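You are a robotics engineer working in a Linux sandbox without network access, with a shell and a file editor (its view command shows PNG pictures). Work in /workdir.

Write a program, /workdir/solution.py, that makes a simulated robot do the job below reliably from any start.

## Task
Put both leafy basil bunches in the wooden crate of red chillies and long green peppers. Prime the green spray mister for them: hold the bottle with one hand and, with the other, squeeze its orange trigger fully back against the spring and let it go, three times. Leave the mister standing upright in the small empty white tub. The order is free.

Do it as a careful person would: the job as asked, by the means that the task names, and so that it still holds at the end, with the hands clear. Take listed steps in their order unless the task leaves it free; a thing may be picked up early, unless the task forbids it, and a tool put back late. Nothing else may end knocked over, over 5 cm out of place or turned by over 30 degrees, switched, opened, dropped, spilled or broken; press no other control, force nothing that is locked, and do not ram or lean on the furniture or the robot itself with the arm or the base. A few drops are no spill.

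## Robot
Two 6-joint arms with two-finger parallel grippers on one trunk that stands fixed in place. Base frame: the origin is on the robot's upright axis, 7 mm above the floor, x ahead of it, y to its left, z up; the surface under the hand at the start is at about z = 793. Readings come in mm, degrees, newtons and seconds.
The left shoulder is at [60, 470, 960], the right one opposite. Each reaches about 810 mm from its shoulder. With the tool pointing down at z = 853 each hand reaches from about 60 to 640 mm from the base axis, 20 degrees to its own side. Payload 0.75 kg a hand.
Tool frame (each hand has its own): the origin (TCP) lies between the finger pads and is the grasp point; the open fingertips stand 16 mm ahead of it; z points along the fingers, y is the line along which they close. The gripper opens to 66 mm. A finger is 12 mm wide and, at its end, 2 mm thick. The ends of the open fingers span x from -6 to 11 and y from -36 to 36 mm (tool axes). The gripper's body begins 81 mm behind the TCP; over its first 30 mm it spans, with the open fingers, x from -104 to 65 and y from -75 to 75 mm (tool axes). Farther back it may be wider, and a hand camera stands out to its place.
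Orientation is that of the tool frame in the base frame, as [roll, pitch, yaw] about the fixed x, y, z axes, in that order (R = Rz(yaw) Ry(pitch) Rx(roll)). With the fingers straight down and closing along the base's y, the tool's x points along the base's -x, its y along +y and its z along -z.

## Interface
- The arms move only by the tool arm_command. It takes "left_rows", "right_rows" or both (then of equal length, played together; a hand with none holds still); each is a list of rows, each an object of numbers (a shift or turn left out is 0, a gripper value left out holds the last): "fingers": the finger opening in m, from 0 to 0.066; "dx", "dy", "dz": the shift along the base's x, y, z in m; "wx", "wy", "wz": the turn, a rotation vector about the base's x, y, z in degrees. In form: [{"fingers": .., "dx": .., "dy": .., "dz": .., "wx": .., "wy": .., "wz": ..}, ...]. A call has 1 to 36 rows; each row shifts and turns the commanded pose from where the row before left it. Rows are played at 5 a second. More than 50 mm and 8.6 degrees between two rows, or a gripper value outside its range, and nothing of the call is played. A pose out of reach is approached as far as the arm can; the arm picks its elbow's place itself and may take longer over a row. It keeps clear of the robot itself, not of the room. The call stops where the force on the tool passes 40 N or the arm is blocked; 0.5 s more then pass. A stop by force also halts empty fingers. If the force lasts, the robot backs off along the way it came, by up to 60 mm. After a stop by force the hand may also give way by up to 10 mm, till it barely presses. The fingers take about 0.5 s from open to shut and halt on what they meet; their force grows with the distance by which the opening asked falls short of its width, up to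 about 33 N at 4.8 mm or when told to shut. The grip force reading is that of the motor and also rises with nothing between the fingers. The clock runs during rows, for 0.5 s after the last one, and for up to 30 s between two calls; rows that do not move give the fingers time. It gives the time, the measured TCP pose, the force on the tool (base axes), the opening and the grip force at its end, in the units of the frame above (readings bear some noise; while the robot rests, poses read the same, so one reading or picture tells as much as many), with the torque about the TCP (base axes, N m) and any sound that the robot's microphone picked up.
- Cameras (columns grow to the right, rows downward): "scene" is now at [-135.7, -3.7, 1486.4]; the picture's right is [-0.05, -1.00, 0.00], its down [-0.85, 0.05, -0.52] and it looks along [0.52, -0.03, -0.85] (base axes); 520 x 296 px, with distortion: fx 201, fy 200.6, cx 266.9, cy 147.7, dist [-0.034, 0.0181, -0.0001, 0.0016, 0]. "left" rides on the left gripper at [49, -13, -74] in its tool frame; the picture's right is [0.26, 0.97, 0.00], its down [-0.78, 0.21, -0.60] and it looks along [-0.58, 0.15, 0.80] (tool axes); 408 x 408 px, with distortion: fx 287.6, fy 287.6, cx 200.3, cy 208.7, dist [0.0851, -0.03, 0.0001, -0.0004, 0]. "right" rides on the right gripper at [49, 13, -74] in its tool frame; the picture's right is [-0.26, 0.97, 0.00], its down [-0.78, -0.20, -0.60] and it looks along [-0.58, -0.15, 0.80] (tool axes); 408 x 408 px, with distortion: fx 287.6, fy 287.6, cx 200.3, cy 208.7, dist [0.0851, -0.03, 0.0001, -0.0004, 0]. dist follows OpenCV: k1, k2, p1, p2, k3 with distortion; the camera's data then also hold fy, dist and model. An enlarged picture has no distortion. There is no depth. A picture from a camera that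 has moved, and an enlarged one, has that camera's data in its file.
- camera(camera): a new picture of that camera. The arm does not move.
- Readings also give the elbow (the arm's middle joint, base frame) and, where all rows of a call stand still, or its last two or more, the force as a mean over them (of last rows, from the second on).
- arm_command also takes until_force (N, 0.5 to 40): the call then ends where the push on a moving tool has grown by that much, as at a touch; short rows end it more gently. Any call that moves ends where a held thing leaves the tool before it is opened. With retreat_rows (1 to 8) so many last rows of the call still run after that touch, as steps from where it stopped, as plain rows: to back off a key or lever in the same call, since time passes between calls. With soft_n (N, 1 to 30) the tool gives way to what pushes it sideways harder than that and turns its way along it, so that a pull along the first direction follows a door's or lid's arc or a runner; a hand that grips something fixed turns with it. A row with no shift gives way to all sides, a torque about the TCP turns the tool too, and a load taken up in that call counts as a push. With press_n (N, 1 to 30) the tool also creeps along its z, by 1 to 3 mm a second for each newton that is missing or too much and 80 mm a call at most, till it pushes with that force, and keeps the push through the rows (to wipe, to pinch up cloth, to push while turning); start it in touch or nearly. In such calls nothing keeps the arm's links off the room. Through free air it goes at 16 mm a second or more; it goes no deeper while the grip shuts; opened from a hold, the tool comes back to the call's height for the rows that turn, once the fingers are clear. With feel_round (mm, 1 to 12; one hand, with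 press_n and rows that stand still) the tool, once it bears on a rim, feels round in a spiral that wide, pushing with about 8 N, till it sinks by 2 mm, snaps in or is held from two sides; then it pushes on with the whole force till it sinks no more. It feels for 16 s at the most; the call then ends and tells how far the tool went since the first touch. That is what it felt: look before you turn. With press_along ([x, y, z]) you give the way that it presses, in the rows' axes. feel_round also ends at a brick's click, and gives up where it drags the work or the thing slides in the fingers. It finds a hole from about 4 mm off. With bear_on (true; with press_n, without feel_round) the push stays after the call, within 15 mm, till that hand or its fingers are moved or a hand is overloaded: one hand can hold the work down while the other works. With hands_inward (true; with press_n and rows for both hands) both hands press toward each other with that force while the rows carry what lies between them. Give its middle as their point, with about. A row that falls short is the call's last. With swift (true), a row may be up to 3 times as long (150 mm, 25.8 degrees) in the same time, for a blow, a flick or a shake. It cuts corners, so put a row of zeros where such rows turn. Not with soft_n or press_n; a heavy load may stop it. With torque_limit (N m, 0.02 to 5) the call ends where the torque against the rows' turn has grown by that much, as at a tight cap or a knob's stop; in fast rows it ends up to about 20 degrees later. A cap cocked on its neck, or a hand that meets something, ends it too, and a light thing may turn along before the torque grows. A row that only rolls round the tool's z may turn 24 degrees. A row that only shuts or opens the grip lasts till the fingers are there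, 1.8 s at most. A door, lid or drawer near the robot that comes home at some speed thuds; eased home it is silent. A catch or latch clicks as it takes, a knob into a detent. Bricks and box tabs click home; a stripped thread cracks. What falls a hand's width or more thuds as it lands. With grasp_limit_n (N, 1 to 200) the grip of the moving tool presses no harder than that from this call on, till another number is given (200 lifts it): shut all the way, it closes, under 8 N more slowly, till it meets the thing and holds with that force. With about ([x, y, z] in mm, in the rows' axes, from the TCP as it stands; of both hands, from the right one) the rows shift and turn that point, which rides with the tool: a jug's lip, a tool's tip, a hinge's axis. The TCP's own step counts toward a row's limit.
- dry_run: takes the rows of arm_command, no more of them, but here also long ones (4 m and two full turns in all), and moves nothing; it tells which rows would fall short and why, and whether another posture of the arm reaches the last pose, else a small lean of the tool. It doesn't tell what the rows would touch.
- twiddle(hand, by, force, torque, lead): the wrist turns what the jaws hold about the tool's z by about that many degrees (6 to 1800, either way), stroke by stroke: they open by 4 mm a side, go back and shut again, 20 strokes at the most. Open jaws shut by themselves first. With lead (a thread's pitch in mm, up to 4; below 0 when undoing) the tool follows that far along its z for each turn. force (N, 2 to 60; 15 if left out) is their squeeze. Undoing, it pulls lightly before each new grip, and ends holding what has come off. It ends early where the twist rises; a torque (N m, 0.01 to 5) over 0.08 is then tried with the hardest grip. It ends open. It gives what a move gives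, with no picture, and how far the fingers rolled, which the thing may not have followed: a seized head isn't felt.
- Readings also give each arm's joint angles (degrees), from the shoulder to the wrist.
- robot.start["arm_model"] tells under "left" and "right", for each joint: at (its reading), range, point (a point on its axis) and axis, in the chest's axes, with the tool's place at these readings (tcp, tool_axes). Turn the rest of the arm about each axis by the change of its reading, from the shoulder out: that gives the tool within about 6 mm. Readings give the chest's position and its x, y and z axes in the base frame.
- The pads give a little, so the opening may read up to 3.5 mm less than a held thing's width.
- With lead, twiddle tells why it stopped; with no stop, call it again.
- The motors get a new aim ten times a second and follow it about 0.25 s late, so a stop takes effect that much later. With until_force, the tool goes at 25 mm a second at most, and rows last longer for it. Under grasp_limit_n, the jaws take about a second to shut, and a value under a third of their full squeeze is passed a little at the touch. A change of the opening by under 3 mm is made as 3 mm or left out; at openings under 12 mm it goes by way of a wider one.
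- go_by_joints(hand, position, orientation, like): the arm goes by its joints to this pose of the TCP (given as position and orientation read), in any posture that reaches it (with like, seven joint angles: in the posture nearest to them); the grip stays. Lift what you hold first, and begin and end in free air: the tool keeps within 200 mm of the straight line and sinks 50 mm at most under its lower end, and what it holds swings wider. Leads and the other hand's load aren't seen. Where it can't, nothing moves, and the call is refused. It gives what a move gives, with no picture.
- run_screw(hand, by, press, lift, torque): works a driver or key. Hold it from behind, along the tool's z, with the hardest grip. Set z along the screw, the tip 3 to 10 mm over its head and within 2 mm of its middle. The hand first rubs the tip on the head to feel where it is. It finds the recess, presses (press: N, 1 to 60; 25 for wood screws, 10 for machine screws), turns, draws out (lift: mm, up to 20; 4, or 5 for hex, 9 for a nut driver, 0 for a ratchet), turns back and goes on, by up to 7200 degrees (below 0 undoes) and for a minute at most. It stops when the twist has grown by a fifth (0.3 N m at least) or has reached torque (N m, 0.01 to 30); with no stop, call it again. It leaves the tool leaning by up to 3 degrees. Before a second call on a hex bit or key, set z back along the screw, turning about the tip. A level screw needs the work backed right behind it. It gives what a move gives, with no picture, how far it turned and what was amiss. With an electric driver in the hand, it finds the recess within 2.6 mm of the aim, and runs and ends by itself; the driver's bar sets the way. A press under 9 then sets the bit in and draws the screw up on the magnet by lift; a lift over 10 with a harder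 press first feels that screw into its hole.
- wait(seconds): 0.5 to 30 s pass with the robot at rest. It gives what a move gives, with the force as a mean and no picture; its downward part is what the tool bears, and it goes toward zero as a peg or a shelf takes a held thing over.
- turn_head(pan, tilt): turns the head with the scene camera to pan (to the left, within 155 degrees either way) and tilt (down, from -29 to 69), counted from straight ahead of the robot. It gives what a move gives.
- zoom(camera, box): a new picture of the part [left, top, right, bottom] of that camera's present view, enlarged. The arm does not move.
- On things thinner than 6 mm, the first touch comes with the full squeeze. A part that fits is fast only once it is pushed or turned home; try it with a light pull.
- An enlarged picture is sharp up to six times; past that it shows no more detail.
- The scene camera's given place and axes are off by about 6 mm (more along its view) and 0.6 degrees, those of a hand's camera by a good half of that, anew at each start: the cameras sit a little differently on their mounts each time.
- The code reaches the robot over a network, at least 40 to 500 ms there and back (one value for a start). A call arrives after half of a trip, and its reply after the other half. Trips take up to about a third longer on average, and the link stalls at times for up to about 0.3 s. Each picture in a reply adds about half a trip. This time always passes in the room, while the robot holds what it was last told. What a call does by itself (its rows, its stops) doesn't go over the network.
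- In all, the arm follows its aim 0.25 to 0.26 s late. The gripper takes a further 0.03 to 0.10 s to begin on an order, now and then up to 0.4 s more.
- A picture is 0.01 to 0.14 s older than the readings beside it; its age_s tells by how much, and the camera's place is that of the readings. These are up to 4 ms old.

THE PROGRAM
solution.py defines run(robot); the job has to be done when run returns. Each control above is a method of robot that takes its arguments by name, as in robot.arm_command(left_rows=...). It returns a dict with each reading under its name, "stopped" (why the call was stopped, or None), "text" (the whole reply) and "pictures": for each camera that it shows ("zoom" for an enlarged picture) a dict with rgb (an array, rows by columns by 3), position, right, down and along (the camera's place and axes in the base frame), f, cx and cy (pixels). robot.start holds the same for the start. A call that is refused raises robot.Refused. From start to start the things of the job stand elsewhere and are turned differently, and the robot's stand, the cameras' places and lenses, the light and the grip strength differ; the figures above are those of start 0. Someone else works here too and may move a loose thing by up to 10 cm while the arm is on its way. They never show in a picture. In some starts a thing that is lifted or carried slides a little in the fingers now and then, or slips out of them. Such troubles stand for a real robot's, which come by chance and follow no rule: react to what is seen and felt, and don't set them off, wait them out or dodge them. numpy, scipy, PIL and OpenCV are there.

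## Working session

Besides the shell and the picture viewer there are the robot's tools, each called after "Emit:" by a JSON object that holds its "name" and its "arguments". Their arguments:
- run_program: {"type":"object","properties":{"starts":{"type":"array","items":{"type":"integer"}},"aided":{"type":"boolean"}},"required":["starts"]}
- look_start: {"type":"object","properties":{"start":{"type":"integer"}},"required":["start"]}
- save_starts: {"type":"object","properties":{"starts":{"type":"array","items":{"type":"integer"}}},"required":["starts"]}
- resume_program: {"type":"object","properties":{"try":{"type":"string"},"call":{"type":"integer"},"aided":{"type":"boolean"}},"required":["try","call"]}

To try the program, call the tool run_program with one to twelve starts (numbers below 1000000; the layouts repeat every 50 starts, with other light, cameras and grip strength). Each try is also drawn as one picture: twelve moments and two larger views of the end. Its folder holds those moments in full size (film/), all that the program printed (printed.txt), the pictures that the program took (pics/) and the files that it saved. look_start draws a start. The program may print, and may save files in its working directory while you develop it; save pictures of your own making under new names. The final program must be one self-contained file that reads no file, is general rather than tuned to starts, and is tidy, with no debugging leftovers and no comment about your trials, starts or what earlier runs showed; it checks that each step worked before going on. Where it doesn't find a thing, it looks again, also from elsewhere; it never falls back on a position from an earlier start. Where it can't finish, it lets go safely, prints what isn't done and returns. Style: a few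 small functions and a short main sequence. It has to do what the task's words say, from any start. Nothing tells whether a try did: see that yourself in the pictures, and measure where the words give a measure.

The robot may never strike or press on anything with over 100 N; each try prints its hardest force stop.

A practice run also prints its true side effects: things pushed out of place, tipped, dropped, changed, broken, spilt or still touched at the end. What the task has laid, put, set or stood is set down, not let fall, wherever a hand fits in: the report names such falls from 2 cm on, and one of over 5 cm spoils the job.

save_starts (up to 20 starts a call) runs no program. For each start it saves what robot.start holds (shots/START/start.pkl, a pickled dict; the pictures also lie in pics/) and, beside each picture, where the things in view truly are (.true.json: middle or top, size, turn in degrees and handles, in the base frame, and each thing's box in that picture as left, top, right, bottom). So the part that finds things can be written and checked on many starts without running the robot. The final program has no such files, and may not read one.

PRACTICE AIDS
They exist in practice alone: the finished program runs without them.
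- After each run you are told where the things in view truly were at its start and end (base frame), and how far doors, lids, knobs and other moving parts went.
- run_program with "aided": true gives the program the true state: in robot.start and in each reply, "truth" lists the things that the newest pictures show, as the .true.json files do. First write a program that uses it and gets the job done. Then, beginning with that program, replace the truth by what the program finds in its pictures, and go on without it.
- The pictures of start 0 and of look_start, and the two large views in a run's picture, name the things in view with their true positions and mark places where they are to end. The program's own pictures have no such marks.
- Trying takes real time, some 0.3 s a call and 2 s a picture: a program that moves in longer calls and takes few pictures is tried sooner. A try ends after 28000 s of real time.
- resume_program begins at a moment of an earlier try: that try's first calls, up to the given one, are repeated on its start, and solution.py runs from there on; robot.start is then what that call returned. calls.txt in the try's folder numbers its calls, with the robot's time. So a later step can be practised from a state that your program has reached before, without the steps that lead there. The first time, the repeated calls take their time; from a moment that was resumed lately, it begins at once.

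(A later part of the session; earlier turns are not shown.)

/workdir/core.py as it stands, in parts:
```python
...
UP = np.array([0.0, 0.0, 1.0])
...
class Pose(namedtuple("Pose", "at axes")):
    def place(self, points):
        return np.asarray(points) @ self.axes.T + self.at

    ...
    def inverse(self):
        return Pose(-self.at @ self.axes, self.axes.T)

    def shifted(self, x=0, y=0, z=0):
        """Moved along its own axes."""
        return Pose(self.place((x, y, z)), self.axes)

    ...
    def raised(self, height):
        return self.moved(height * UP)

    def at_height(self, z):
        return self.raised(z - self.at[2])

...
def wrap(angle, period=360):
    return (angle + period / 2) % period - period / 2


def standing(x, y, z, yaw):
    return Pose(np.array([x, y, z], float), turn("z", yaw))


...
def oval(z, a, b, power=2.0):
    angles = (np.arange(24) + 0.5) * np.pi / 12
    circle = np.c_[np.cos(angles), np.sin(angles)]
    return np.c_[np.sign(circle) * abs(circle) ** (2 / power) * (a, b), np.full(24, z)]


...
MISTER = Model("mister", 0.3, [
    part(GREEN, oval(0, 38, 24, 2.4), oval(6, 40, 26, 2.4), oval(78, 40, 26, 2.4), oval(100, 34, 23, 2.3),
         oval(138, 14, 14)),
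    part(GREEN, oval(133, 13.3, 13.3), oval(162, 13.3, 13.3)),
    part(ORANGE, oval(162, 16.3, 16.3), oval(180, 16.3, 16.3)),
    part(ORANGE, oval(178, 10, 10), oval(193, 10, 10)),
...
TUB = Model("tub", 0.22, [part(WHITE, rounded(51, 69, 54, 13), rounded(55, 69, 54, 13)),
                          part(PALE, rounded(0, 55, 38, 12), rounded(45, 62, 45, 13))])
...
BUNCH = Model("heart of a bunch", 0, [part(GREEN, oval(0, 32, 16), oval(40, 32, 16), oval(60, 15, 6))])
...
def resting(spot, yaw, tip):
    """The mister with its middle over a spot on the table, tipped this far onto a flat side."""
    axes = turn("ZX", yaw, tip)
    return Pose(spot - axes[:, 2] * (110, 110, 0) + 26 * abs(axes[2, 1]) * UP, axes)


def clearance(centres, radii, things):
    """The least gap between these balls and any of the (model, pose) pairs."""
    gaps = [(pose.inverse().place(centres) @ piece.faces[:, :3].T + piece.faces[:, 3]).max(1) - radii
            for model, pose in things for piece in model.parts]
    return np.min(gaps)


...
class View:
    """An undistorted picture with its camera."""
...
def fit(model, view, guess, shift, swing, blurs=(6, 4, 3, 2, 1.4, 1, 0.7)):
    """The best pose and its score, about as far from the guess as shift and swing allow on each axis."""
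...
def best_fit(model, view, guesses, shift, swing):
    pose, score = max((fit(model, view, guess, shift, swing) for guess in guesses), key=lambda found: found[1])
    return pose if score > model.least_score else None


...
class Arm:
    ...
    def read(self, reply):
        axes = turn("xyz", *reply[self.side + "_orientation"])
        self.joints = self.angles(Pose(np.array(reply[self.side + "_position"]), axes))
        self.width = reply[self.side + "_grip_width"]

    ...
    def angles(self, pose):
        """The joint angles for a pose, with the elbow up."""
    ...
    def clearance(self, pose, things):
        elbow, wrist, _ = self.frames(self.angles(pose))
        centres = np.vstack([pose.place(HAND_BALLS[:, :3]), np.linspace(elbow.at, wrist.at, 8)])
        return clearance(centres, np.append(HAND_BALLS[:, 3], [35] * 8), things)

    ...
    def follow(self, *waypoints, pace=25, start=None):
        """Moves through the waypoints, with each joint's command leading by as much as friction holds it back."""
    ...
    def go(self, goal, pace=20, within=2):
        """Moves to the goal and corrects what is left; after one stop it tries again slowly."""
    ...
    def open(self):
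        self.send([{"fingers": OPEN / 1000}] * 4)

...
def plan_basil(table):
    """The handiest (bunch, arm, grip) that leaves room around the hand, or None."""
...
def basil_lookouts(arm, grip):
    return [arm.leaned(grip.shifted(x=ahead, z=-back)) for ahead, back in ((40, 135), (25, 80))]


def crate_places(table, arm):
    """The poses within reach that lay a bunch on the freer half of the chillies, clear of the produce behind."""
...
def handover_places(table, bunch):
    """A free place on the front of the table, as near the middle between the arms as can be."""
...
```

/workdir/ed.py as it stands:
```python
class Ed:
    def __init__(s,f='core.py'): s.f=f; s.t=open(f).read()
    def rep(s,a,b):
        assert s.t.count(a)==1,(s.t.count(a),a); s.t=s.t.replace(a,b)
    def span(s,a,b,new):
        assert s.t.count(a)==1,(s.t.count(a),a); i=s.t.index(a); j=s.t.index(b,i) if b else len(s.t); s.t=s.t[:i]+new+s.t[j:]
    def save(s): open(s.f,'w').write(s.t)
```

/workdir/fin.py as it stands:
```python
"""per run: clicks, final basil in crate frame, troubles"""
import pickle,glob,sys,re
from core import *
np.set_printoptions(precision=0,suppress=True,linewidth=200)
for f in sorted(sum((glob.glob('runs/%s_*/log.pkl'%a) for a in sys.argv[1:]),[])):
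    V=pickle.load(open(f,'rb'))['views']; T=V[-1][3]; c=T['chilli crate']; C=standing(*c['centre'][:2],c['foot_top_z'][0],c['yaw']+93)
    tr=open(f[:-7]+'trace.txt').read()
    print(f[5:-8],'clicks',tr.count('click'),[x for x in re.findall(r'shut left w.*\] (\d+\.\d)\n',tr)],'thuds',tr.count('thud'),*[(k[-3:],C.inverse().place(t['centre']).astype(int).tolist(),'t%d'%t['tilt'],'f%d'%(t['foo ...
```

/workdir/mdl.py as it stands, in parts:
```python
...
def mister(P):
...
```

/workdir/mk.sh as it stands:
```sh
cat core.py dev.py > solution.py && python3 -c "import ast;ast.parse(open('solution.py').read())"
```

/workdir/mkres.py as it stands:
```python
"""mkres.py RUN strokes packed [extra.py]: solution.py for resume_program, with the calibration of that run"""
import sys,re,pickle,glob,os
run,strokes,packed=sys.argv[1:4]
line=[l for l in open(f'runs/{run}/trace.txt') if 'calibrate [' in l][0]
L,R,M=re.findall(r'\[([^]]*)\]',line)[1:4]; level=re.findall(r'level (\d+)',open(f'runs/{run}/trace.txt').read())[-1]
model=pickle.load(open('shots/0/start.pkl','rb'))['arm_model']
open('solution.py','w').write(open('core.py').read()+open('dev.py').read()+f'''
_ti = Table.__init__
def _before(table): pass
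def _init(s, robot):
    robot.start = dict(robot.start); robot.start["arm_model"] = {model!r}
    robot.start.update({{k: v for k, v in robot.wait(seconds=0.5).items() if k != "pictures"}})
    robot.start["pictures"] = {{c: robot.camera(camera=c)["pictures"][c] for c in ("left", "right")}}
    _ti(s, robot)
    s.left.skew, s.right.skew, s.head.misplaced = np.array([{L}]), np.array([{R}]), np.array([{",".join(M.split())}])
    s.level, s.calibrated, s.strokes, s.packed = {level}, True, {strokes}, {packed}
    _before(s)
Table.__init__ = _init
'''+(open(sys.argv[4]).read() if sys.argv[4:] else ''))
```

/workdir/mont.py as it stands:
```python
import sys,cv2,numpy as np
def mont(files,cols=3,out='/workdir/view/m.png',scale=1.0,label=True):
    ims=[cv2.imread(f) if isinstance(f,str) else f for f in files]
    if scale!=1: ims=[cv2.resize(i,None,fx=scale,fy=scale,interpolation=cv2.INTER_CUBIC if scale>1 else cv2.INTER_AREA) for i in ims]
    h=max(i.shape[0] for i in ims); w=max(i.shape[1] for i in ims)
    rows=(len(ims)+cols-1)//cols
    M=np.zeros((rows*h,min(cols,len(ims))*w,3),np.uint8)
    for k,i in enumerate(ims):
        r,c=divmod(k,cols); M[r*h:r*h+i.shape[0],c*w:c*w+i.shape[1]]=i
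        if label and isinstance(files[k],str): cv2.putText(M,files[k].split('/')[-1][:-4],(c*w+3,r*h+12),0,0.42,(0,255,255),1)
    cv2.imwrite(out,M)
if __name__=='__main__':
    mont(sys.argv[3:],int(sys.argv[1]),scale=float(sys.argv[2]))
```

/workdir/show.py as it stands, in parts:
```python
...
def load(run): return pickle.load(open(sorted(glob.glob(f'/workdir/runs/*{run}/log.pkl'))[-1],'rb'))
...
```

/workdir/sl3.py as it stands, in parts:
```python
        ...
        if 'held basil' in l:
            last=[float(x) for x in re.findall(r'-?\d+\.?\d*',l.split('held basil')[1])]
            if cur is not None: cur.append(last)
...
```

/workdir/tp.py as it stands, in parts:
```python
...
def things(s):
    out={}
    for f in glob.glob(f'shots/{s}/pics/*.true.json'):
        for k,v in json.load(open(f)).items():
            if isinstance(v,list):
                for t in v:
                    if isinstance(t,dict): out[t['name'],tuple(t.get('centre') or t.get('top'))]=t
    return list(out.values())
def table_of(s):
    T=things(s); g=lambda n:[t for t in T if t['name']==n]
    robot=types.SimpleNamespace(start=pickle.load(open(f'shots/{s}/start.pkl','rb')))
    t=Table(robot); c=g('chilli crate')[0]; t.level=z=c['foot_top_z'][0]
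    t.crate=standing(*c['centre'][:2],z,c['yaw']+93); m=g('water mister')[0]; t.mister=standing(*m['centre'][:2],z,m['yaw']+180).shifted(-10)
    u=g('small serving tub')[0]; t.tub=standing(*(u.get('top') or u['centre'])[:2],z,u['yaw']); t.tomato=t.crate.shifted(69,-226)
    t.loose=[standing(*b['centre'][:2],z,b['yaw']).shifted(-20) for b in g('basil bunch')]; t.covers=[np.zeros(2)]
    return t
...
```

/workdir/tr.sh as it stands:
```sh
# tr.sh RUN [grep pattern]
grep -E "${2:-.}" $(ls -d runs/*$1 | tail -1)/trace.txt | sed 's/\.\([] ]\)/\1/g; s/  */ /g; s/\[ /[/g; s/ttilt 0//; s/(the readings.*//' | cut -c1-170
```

```bash
cd /workdir && cat > tp2.py <<'E'
"""offline: plan_basil with one bunch displaced at random"""
from tp import *
from multiprocessing import Pool
HULL=np.vstack([oval(25,40,30),oval(20,40,14)+(36,0,0)])
def one(k):
    s=k%40; t=table_of(s); rng=np.random.default_rng(k); i=rng.integers(2); old=t.loose[i]
    while True:
        a=rng.uniform(0,7); b=t.loose[i]=standing(*(old.at+rng.uniform(25,100)*np.array([np.cos(a),np.sin(a),0])),old.yaw+rng.normal(0,5))
        th=t.things(but=b)
        if t.crate.inverse().place(b.place(HULL))[:,0].min()>-160 and clearance(b.place(HULL),0,[x for x in th if x[0] is not BUNCH])>3 and clearance(b.place(HULL),0,[x for x in th if x[0] is BUNCH])>15 and clearance(b.place(HULL)+25*UP,0,[(TUB,t.tub)])>0: break
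    o=[];flag=False; loc=t.crate.inverse()@b
    for n in range(6):
        if not t.loose: break
        if not (p:=plan_basil(t)): o.append('NONE mister %.0f'%min(map(t.mister.distance,t.loose))); flag=True; break
        b,arm,g=p; R=[(min(arm.clearance(q,[x]) for q in [g,*basil_lookouts(arm,g)]),x[0].name[:6]) for x in t.things(but=b)]; t.loose=[x for x in t.loose if x is not b]
        a=wrap(g.yaw-b.yaw,180); o.append('%s L%.0f a%.0f room %.0f %s'%(arm.side[0],180-g.tilt,a,*min(R))); flag|=abs(a)>18 or min(R)[0]<2
        if crate_places(t,arm): t.covers.append(np.array([4000,0]))
        else:
            pl=min(handover_places(t,b),key=lambda pose: abs(arm.angles(pose)[5])); n=pl@g.inverse()@b; t.loose.append(standing(*n.at[:2],t.level,n.yaw)); o[-1]+=' over'
    return flag and '%d %s %.0f: %s'%(k,loc.at[:2],loc.yaw,' | '.join(o))
if __name__=='__main__':
    R=Pool().map(one,range(int(sys.argv[1]))); print(*filter(None,R),sep='\n')
E
nproc; export OMP_NUM_THREADS=1 OPENBLAS_NUM_THREADS=1; time python3 tp2.py 200
```

```text
2
0 [ -13. -381.] -83: l L0 a-0 room 14 crate | r L0 a0 room -5 tub over | l L0 a0 room 14 crate
11 [ -93. -210.] -1: l L8 a0 room 41 mister | l L15 a-0 room 0 crate
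27 [-104. -216.] -8: l L25 a-0 room -2 crate | r L0 a-0 room 21 tub
41 [ -71. -360.] -0: l L8 a-0 room 13 crate | l L25 a3 room 1 mister
74 [ -75. -202.] 4: l L25 a3 room 35 heart  | l L25 a10 room -6 crate
75 [ -19. -440.] 112: l L0 a0 room 13 crate | l L25 a-2 room -2 tub
81 [ -52. -215.] 0: l L25 a3 room 12 mister | l L15 a11 room 0 crate
97 [ -50. -236.] -6: l L25 a-0 room 1 crate | r L0 a0 room 51 tub
126 [ -58. -236.] 9: l L25 a1 room 2 crate | r L0 a0 room 34 mister
130 [ -20. -394.] 73: l L0 a0 room 13 crate | r L8 a0 room -1 tub over | l L0 a0 room 45 tub
132 [  -6. -503.] 113: l L0 a0 room 13 crate | r L15 a-1 room -4 tub over | l L0 a0 room 45 tub
143 [ -26. -404.] 105: l L0 a0 room 13 crate | r L8 a0 room -1 tub over | l L8 a0 room 24 crate
149 [ -17. -215.] -175: l L8 a12 room -5 crate | r L0 a0 room 43 tub
159 [ -44. -423.] 106: l L8 a-0 room 32 crate | r L8 a-0 room -1 tub
187 [  -6. -353.] -93: l L15 a1 room 4 crate | r L15 a-1 room -8 tub
189 [ -44. -210.] 178: l L8 a24 room -4 crate | r L0 a0 room 43 tub
real	0m50.841s
user	1m30.194s
sys	0m1.528s
```

```bash
cd /workdir && python3 mkres.py 043_start119 0 2
```

```text
(no output)
```

Emit:
{"name": "resume_program", "arguments": {"try": "043_start119", "call": 153, "aided": true}}

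```text
start 119: the program ran to its end; ended at 607 s after 165 calls; force stops 1, the hardest at 40 N; side effects: none; picture: runs/046_start119/film.png
truly, at the start (base frame, mm): basil bunch middle [308.0, -20.0, 827.0], turned 0.0 degrees; chilli crate middle [359.0, 230.0, 832.0], turned -90.0 degrees; basil bunch middle [288.0, -178.0, 820.0], turned 16.0 degrees; water mister middle [264.0, -301.0, 904.0], turned 65.0 degrees; water mister trigger middle [251.0, -329.0, 971.0], turned to -0.0 degrees (shut 0.0, open 20.0); small serving tub top [450.0, -170.0, 794.0], turned -90.0 degrees; red chilli middle [363.0, 123.0, 819.0], turned -175.0 degrees; red chilli middle [313.0, 119.0, 804.0], turned 6.0 degrees; red chilli middle [338.0, 150.0, 803.0], turned -177.0 degrees; red chilli middle [346.0, 132.0, 806.0], turned -169.0 degrees; red chilli middle [355.0, 97.0, 802.0], turned -17.0 degrees; red chilli middle [280.0, 159.0, 804.0], turned 108.0 degrees; yellow oxheart tomato middle [514.0, 101.0, 930.0], turned -78.0 degrees; red chilli middle [264.0, 157.0, 802.0], turned 99.0 degrees; red chilli middle [363.0, 161.0, 820.0], turned -169.0 degrees; long green pepper middle [322.0, 248.0, 843.0], turned 85.0 degrees
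truly, at the end (base frame, mm): basil bunch middle [396.0, 181.0, 881.0], turned 99.0 degrees; chilli crate middle [359.0, 230.0, 832.0], turned -90.0 degrees; basil bunch middle [314.0, 163.0, 867.0], turned 104.0 degrees; water mister middle [447.0, -162.0, 907.0], turned -89.0 degrees; water mister trigger middle [447.0, -131.0, 975.0], turned to -0.0 degrees (shut 0.0, open 20.0); small serving tub top [450.0, -170.0, 794.0], turned -90.0 degrees; long green pepper middle [270.0, 315.0, 850.0], turned -99.0 degrees; orange tomato middle [531.0, 395.0, 900.0], turned -78.0 degrees; long green pepper middle [280.0, 291.0, 859.0], turned -109.0 degrees; long green pepper middle [358.0, 358.0, 827.0], turned -1.0 degrees; long green pepper middle [328.0, 286.0, 866.0], turned 95.0 degrees; long green pepper middle [328.0, 369.0, 804.0], turned -9.0 degrees; long green pepper middle [303.0, 288.0, 850.0], turned -98.0 degrees; long green pepper middle [374.0, 382.0, 804.0], turned -15.0 degrees; long green pepper middle [297.0, 298.0, 834.0], turned -105.0 degrees; long green pepper middle [368.0, 323.0, 821.0], turned 30.0 degrees
truly, parts that move: water mister trigger turns from 0 (shut) to 20 (open) degrees: -0 at the start, -0 to 20 on the way, -0 at the end
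Done.
```

```bash
cd /workdir && sh tr.sh 046_start119 | grep -v "crate\|tomato\|tub sc" | head -24 | cut -c1-130; sh tr.sh 045_start179 "stand_in_tub|END"; python3 mkres.py 045_start179 3 1
```

```text
[12 326s] fit mister scene v3 0.22 [316 -289 793] yaw -122 tilt 1 moved [-1 3 0] ERR [-69 50 16] 12 ttilt 95 
[12 326s] fit mister scene v3 0.35 [300 -263 823] yaw -135 tilt 91 moved [-17 29 30] ERR [-85 77 46] -1 ttilt 95 
[12 326s] basil v3
[13 326s] count_packed [3798 4383] 2 level 793
[13 326s] stand_up
[13 326s] plan_carry lean 60 q [4 36 90 24 77 -141] [65 18 106 -54 89 -52] [296 -257 857] [325 -285 838] -135
[16 355s] fit mister right v5 0.50 [296 -269 815] yaw -133 tilt 92 moved [-4 -6 -8] ERR [-89 71 38] 1 ttilt 95 ([0.5, 2.0, -0.1], 
[18 358s] fit mister right v6 0.52 [300 -266 816] yaw -134 tilt 93 moved [4 3 2] ERR [-84 74 39] -0 ttilt 95 ([-0.2, 1.8, -1.4], 0
[22 364s] held water [412 -364 812] [-30 10 17] tilt 95 foot 777.0 w 27.0
[22 364s] shut right w 27.0 [408 -366 812] lean 33 q [3 42 92 26 71 -148] 
[23 366s] held water [412 -366 855] [-29 10 19] tilt 91 foot 824.0 w 27.0
[24 373s] held water [322 -277 983] [-23 7 22] tilt 4 foot 838.0 w 27.1
[25 373s] fit mister scene v7 0.28 [331 -288 840] yaw -134 tilt 3 moved [11 -8 3] ERR [2 -10 3] -0 ttilt 4 
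[26 376s] held water [323 -279 985] [-23 7 22] tilt 1 foot 840.0 w 27.1
[27 376s] fit mister scene v8 0.25 [323 -285 843] yaw -135 tilt 0 moved [10 -7 4] ERR [-5 -5 3] 0 ttilt 1 
[28 378s] held water [323 -280 948] [-23 7 22] tilt 1 foot 804.0 w 27.1
[29 379s] held water [322 -280 946] [-23 7 22] tilt 1 foot 801.0 w 27.1
[30 380s] held water [322 -281 942] [-23 7 21] tilt 1 foot 798.0 w 27.1
[31 381s] held water [323 -280 939] [-23 7 21] tilt 1 foot 795.0 w 27.1
[32 382s] held water [322 -280 937] [-23 7 22] tilt 1 foot 792.0 w 27.1
[33 382s] held water [323 -281 935] [-23 7 21] tilt 1 foot 791.0 w 27.1
[34 383s] held water [324 -280 935] [-23 7 21] tilt 0 foot 791.0 w 27.0
[35 384s] held water [325 -280 935] [-23 8 20] tilt 0 foot 791.0 w 27.0
[35 384s] set_down None [326 -282 937] w 27.0
[179 354s] stand_in_tub
[210 410s] END cpu 49
```

Emit:
{"name": "resume_program", "arguments": {"try": "045_start179", "call": 208, "aided": true}}

```text
start 179: the program ran to its end; ended at 444 s after 23 calls; force stops 0; side effects: none; picture: runs/047_start179/film.png
truly, at the start (base frame, mm): basil bunch middle [295.0, -75.0, 833.0], turned -172.0 degrees; chilli crate middle [366.0, 191.0, 838.0], turned -86.0 degrees; basil bunch middle [338.0, -150.0, 825.0], turned 4.0 degrees; water mister middle [358.0, -401.0, 909.0], turned -85.0 degrees; water mister trigger middle [355.0, -370.0, 977.0], turned to -0.0 degrees (shut 0.0, open 20.0); small serving tub top [476.0, -248.0, 800.0], turned 8.0 degrees; red chilli middle [377.0, 85.0, 825.0], turned -171.0 degrees; red chilli middle [350.0, 110.0, 808.0], turned -174.0 degrees; red chilli middle [359.0, 93.0, 811.0], turned -165.0 degrees; red chilli middle [291.0, 116.0, 809.0], turned 112.0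 degrees; red chilli middle [276.0, 113.0, 807.0], turned 103.0 degrees; red chilli middle [374.0, 123.0, 825.0], turned -165.0 degrees; yellow oxheart tomato middle [529.0, 74.0, 935.0], turned -74.0 degrees; red chilli middle [422.0, 73.0, 810.0], turned 177.0 degrees; red chilli middle [432.0, 108.0, 847.0], turned -147.0 degrees; long green pepper middle [328.0, 207.0, 848.0], turned 89.0 degrees
truly, at the end (base frame, mm): basil bunch middle [432.0, 105.0, 869.0], turned 87.0 degrees; chilli crate middle [364.0, 187.0, 838.0], turned -86.0 degrees; basil bunch middle [344.0, 105.0, 867.0], turned 105.0 degrees; water mister middle [483.0, -244.0, 913.0], turned -173.0 degrees; water mister trigger middle [514.0, -241.0, 981.0], turned to -0.0 degrees (shut 0.0, open 20.0); orange tomato middle [527.0, 367.0, 906.0], turned -75.0 degrees; long green pepper middle [355.0, 315.0, 832.0], turned 5.0 degrees; long green pepper middle [266.0, 267.0, 853.0], turned -98.0 degrees; long green pepper middle [368.0, 340.0, 810.0], turned -11.0 degrees; long green pepper middle [324.0, 324.0, 810.0], turned -5.0 degrees; long green pepper middle [280.0, 243.0, 861.0], turned -105.0 degrees; long green pepper middle [330.0, 240.0, 871.0], turned 99.0 degrees; yellow plum tomato middle [610.0, 483.0, 927.0], turned 27.0 degrees; long green pepper middle [305.0, 241.0, 855.0], turned -95.0 degrees; long green pepper middle [367.0, 281.0, 827.0], turned 33.0 degrees; long green pepper middle [298.0, 250.0, 839.0], turned -101.0 degrees
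truly, parts that move: water mister trigger turns from 0 (shut) to 20 (open) degrees: -0 at the start, -0 to 20 on the way, -0 at the end
Not done: both basil bunches in the crate
```

```bash
cd /workdir && sh mk.sh; sh tr.sh 047_start179 basil; python3 - <<'E'
from show import *
np.set_printoptions(precision=0,suppress=True,linewidth=220)
for r in '046_start119','039_start22','040_start32','041_start35':
    L=load(r); F=[f for f in L['fits'] if f[1]=='mister' and L['views'][f[0]][1]=='scene' and Pose(*f[2]).tilt>60]
    for f in F[:2]:
        v=View(L['views'][f[0]][2]); v.eye,v.axes=f[4]; P=Pose(*f[2]); lev=[g for g in L['fits'] if g[1]=='crate'][0][5][0][2]; o=[]
        for tip,dz in (90,0),(95,0),(95,5),(93,0),(93,-5):
            g=resting(P.shifted(z=110).at_height(lev).at,P.yaw,np.copysign(tip,P.axes[2,1])).raised(dz); o.append('%.2f'%fit(MISTER,v,g,(10,10,1),(.5,.5,12))[1])
        q,s=fit(MISTER,v,P,(10,10,10),(6,6,6)); print(r,'%.2f'%f[3],o,'free %.2f'%s,q.at[2]-lev,q.tilt,np.degrees(np.arcsin(q.axes[2,0])))
E
python3 show.py 046_start119 3
```

```text
[6 414s] basil v3
[10 421s] basil v6
[13 424s] basil v8
[18 434s] basil v9
[23 444s] basil v10
[23 444s] PRINT Not done: both basil bunches in the crate
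046_start119 0.35 ['0.34', '0.41', '0.43', '0.43', '0.41'] free 0.50 55.04385674308469 96.44645706128381 -3.589599512413298
046_start119 0.11 ['0.16', '0.15', '0.15', '0.16', '0.16'] free 0.20 51.708142222105835 106.41481803175543 -0.16280026357907773
039_start22 0.50 ['0.50', '0.51', '0.52', '0.52', '0.51'] free 0.52 30.54896542790914 93.55174566146987 -2.240288463867147
039_start22 0.01 ['0.13', '0.12', '0.12', '0.12', '0.12'] free 0.12 38.24049209789314 97.41701832897097 -2.0588641976123006
040_start32 0.46 ['0.45', '0.51', '0.51', '0.50', '0.51'] free 0.51 30.28193713582243 95.25163072462726 1.4511820078886364
040_start32 0.49 ['0.48', '0.53', '0.53', '0.53', '0.53'] free 0.54 26.00732145881011 95.44519920890842 1.6631766416417115
041_start35 0.41 ['0.41', '0.33', '0.33', '0.36', '0.36'] free 0.52 36.13335289789086 83.67297723973034 -3.6689484635392344
041_start35 0.36 ['0.41', '0.33', '0.33', '0.36', '0.36'] free 0.49 30.345775963912615 85.37314713178505 -3.732876708612889
```

View /workdir/view/m.png

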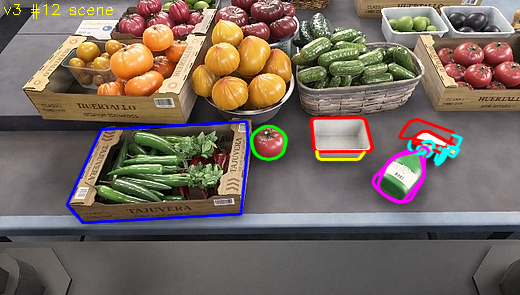

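```bash
cd /workdir && python3 - <<'E'
from ed import Ed
e=Ed()
e.rep('''            pose = best_fit(model, view, guesses, (10, 10, 1), (0.5, 0.5, 12))
''','''            pose = best_fit(model, view, guesses, (10, 10, 1), (3, 3, 12) if any(tips) else (0.5, 0.5, 12))
''')
e.rep('''                self.follow(*way[reached::-1], pace=8)
''','''                for pose in way[reached::-1]:
                    self.go(pose, pace=8, within=7)
''')
e.save()
E
sh mk.sh; cat > ft.py <<'E'
"""final mister offset in the tub"""
import pickle,glob,sys,re
from core import *
np.set_printoptions(precision=0,suppress=True,linewidth=200)
A=[]
for f in sorted(sum((glob.glob('runs/%s_*/log.pkl'%a) for a in sys.argv[1:]),[])):
    L=pickle.load(open(f,'rb')); V=L['views']; T=V[-1][3]; m=T['water mister']; u=T['small serving tub top']
    M=standing(*m['centre'][:2],m['foot_top_z'][0],m['yaw']+180).shifted(-10); d=M.at-u['top']
    if np.linalg.norm(d)>40: continue
    tr=open(f[:-7]+'trace.txt').read(); tr=tr[tr.rindex('stand_in_tub'):]; pre=tr[:tr.index('set_down')]
    er=lambda n:np.array(re.findall(r'fit %s scene.*ERR \[(.*?)\]'%n,pre)[-1].split(),float)
    H=[[float(x) for x in re.findall(r'-?\d+\.?\d*',l)] for l in re.findall(r'held water(.*)',pre)]; k=len(re.findall('held water',pre[:pre.rindex('fit tub')]))
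    A.append([*d,m['tilt'],wrap(m['yaw']-u['yaw'],180),*(er('mister')-er('tub')),*np.subtract(H[-1],H[k-1])[:2],H[k-1][6],H[-1][6]])
    if abs(d[:2]).max()>6 or m['tilt']: print(f[5:-8],np.array(A[-1]),'yaw',m['yaw'],re.findall(r'lean \d+',tr)[0],pre.count('fit tub'))
print(len(A),np.mean(A,0).round(1).tolist(),np.std(A,0).round(1).tolist())
E
python3 ft.py 038 043; python3 ft.py 044 045
```

```text
038_start15 [-13.   2.   1.   0.   8.  10.   1. -10.   1.   7.   3.   4.] yaw 177.0 lean 60 3
038_start72 [-8. -3.  1.  0.  1.  1.  3. -2. -1.  1.  1.  1.] yaw -88.0 lean 15 1
043_start133 [-8.  4.  1.  0.  2.  7. -4. -9. -1.  2.  1.  0.] yaw -85.0 lean 15 2
22 [-1.9, -0.1, 0.8, 0.0, -0.5, 3.3, 0.7, -2.8, 1.1, 0.8, 0.8, 0.5] [3.8, 2.3, 0.4, 0.0, 4.6, 3.1, 1.9, 2.8, 2.1, 1.9, 0.7, 0.9]
045_start157 [-7. -2.  1.  0.  1.  2.  1. -2. -1.  0.  1.  0.] yaw -94.0 lean 0 1
045_start177 [-10.   0.   0.   0.   2.   5.   1.  -5.  -3.  -1.   1.   0.] yaw -87.0 lean 0 2
23 [-1.4, -0.3, 0.9, 0.0, -1.3, 2.2, 1.2, -1.3, 0.5, 0.4, 0.8, 0.6] [3.8, 2.0, 0.3, 0.0, 3.8, 3.0, 1.6, 2.4, 2.1, 1.6, 0.5, 0.6]
```

```bash
cd /workdir && awk 'length>120{print FILENAME":"FNR": "length}' core.py; python3 -m pyflakes core.py 2>&1 | head; python3 - <<'E'
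import ast,re
src=open('core.py').read(); tree=ast.parse(src)
names=[n.name for n in ast.walk(tree) if isinstance(n,(ast.FunctionDef,ast.ClassDef))]+[x.id for n in tree.body if isinstance(n,ast.Assign) for t in n.targets for x in ast.walk(t) if isinstance(x,ast.Name)]
print('unused',[n for n in names if len(re.findall(r'\b%s\b'%n,src))<2])
print(sorted([(n.end_lineno-n.lineno+1,n.name) for n in ast.walk(tree) if isinstance(n,ast.FunctionDef)])[-8:])
print([l.strip()[l.strip().index('#'):] for l in src.split('\n') if '#' in l and '-----' not in l])
E
cp core.py core_v8.py; cp core.py solution.py
```

```text
python3.13: No module named pyflakes
unused ['run', '__matmul__']
[(15, 'plan_carry'), (16, 'follow'), (18, 'carry_bunch'), (18, 'survey'), (20, 'fit'), (20, 'run'), (23, 'outline'), (25, 'calibrate')]
['# Balls (x, y, z, radius) that fill the open hand and the mister.', '# how far friction makes each joint trail its command', '# stops pressing', "# the way that they point, in the hand's axes", '# the stems come to rest on the peppers', '# the bunch may come free as it touches down']
```

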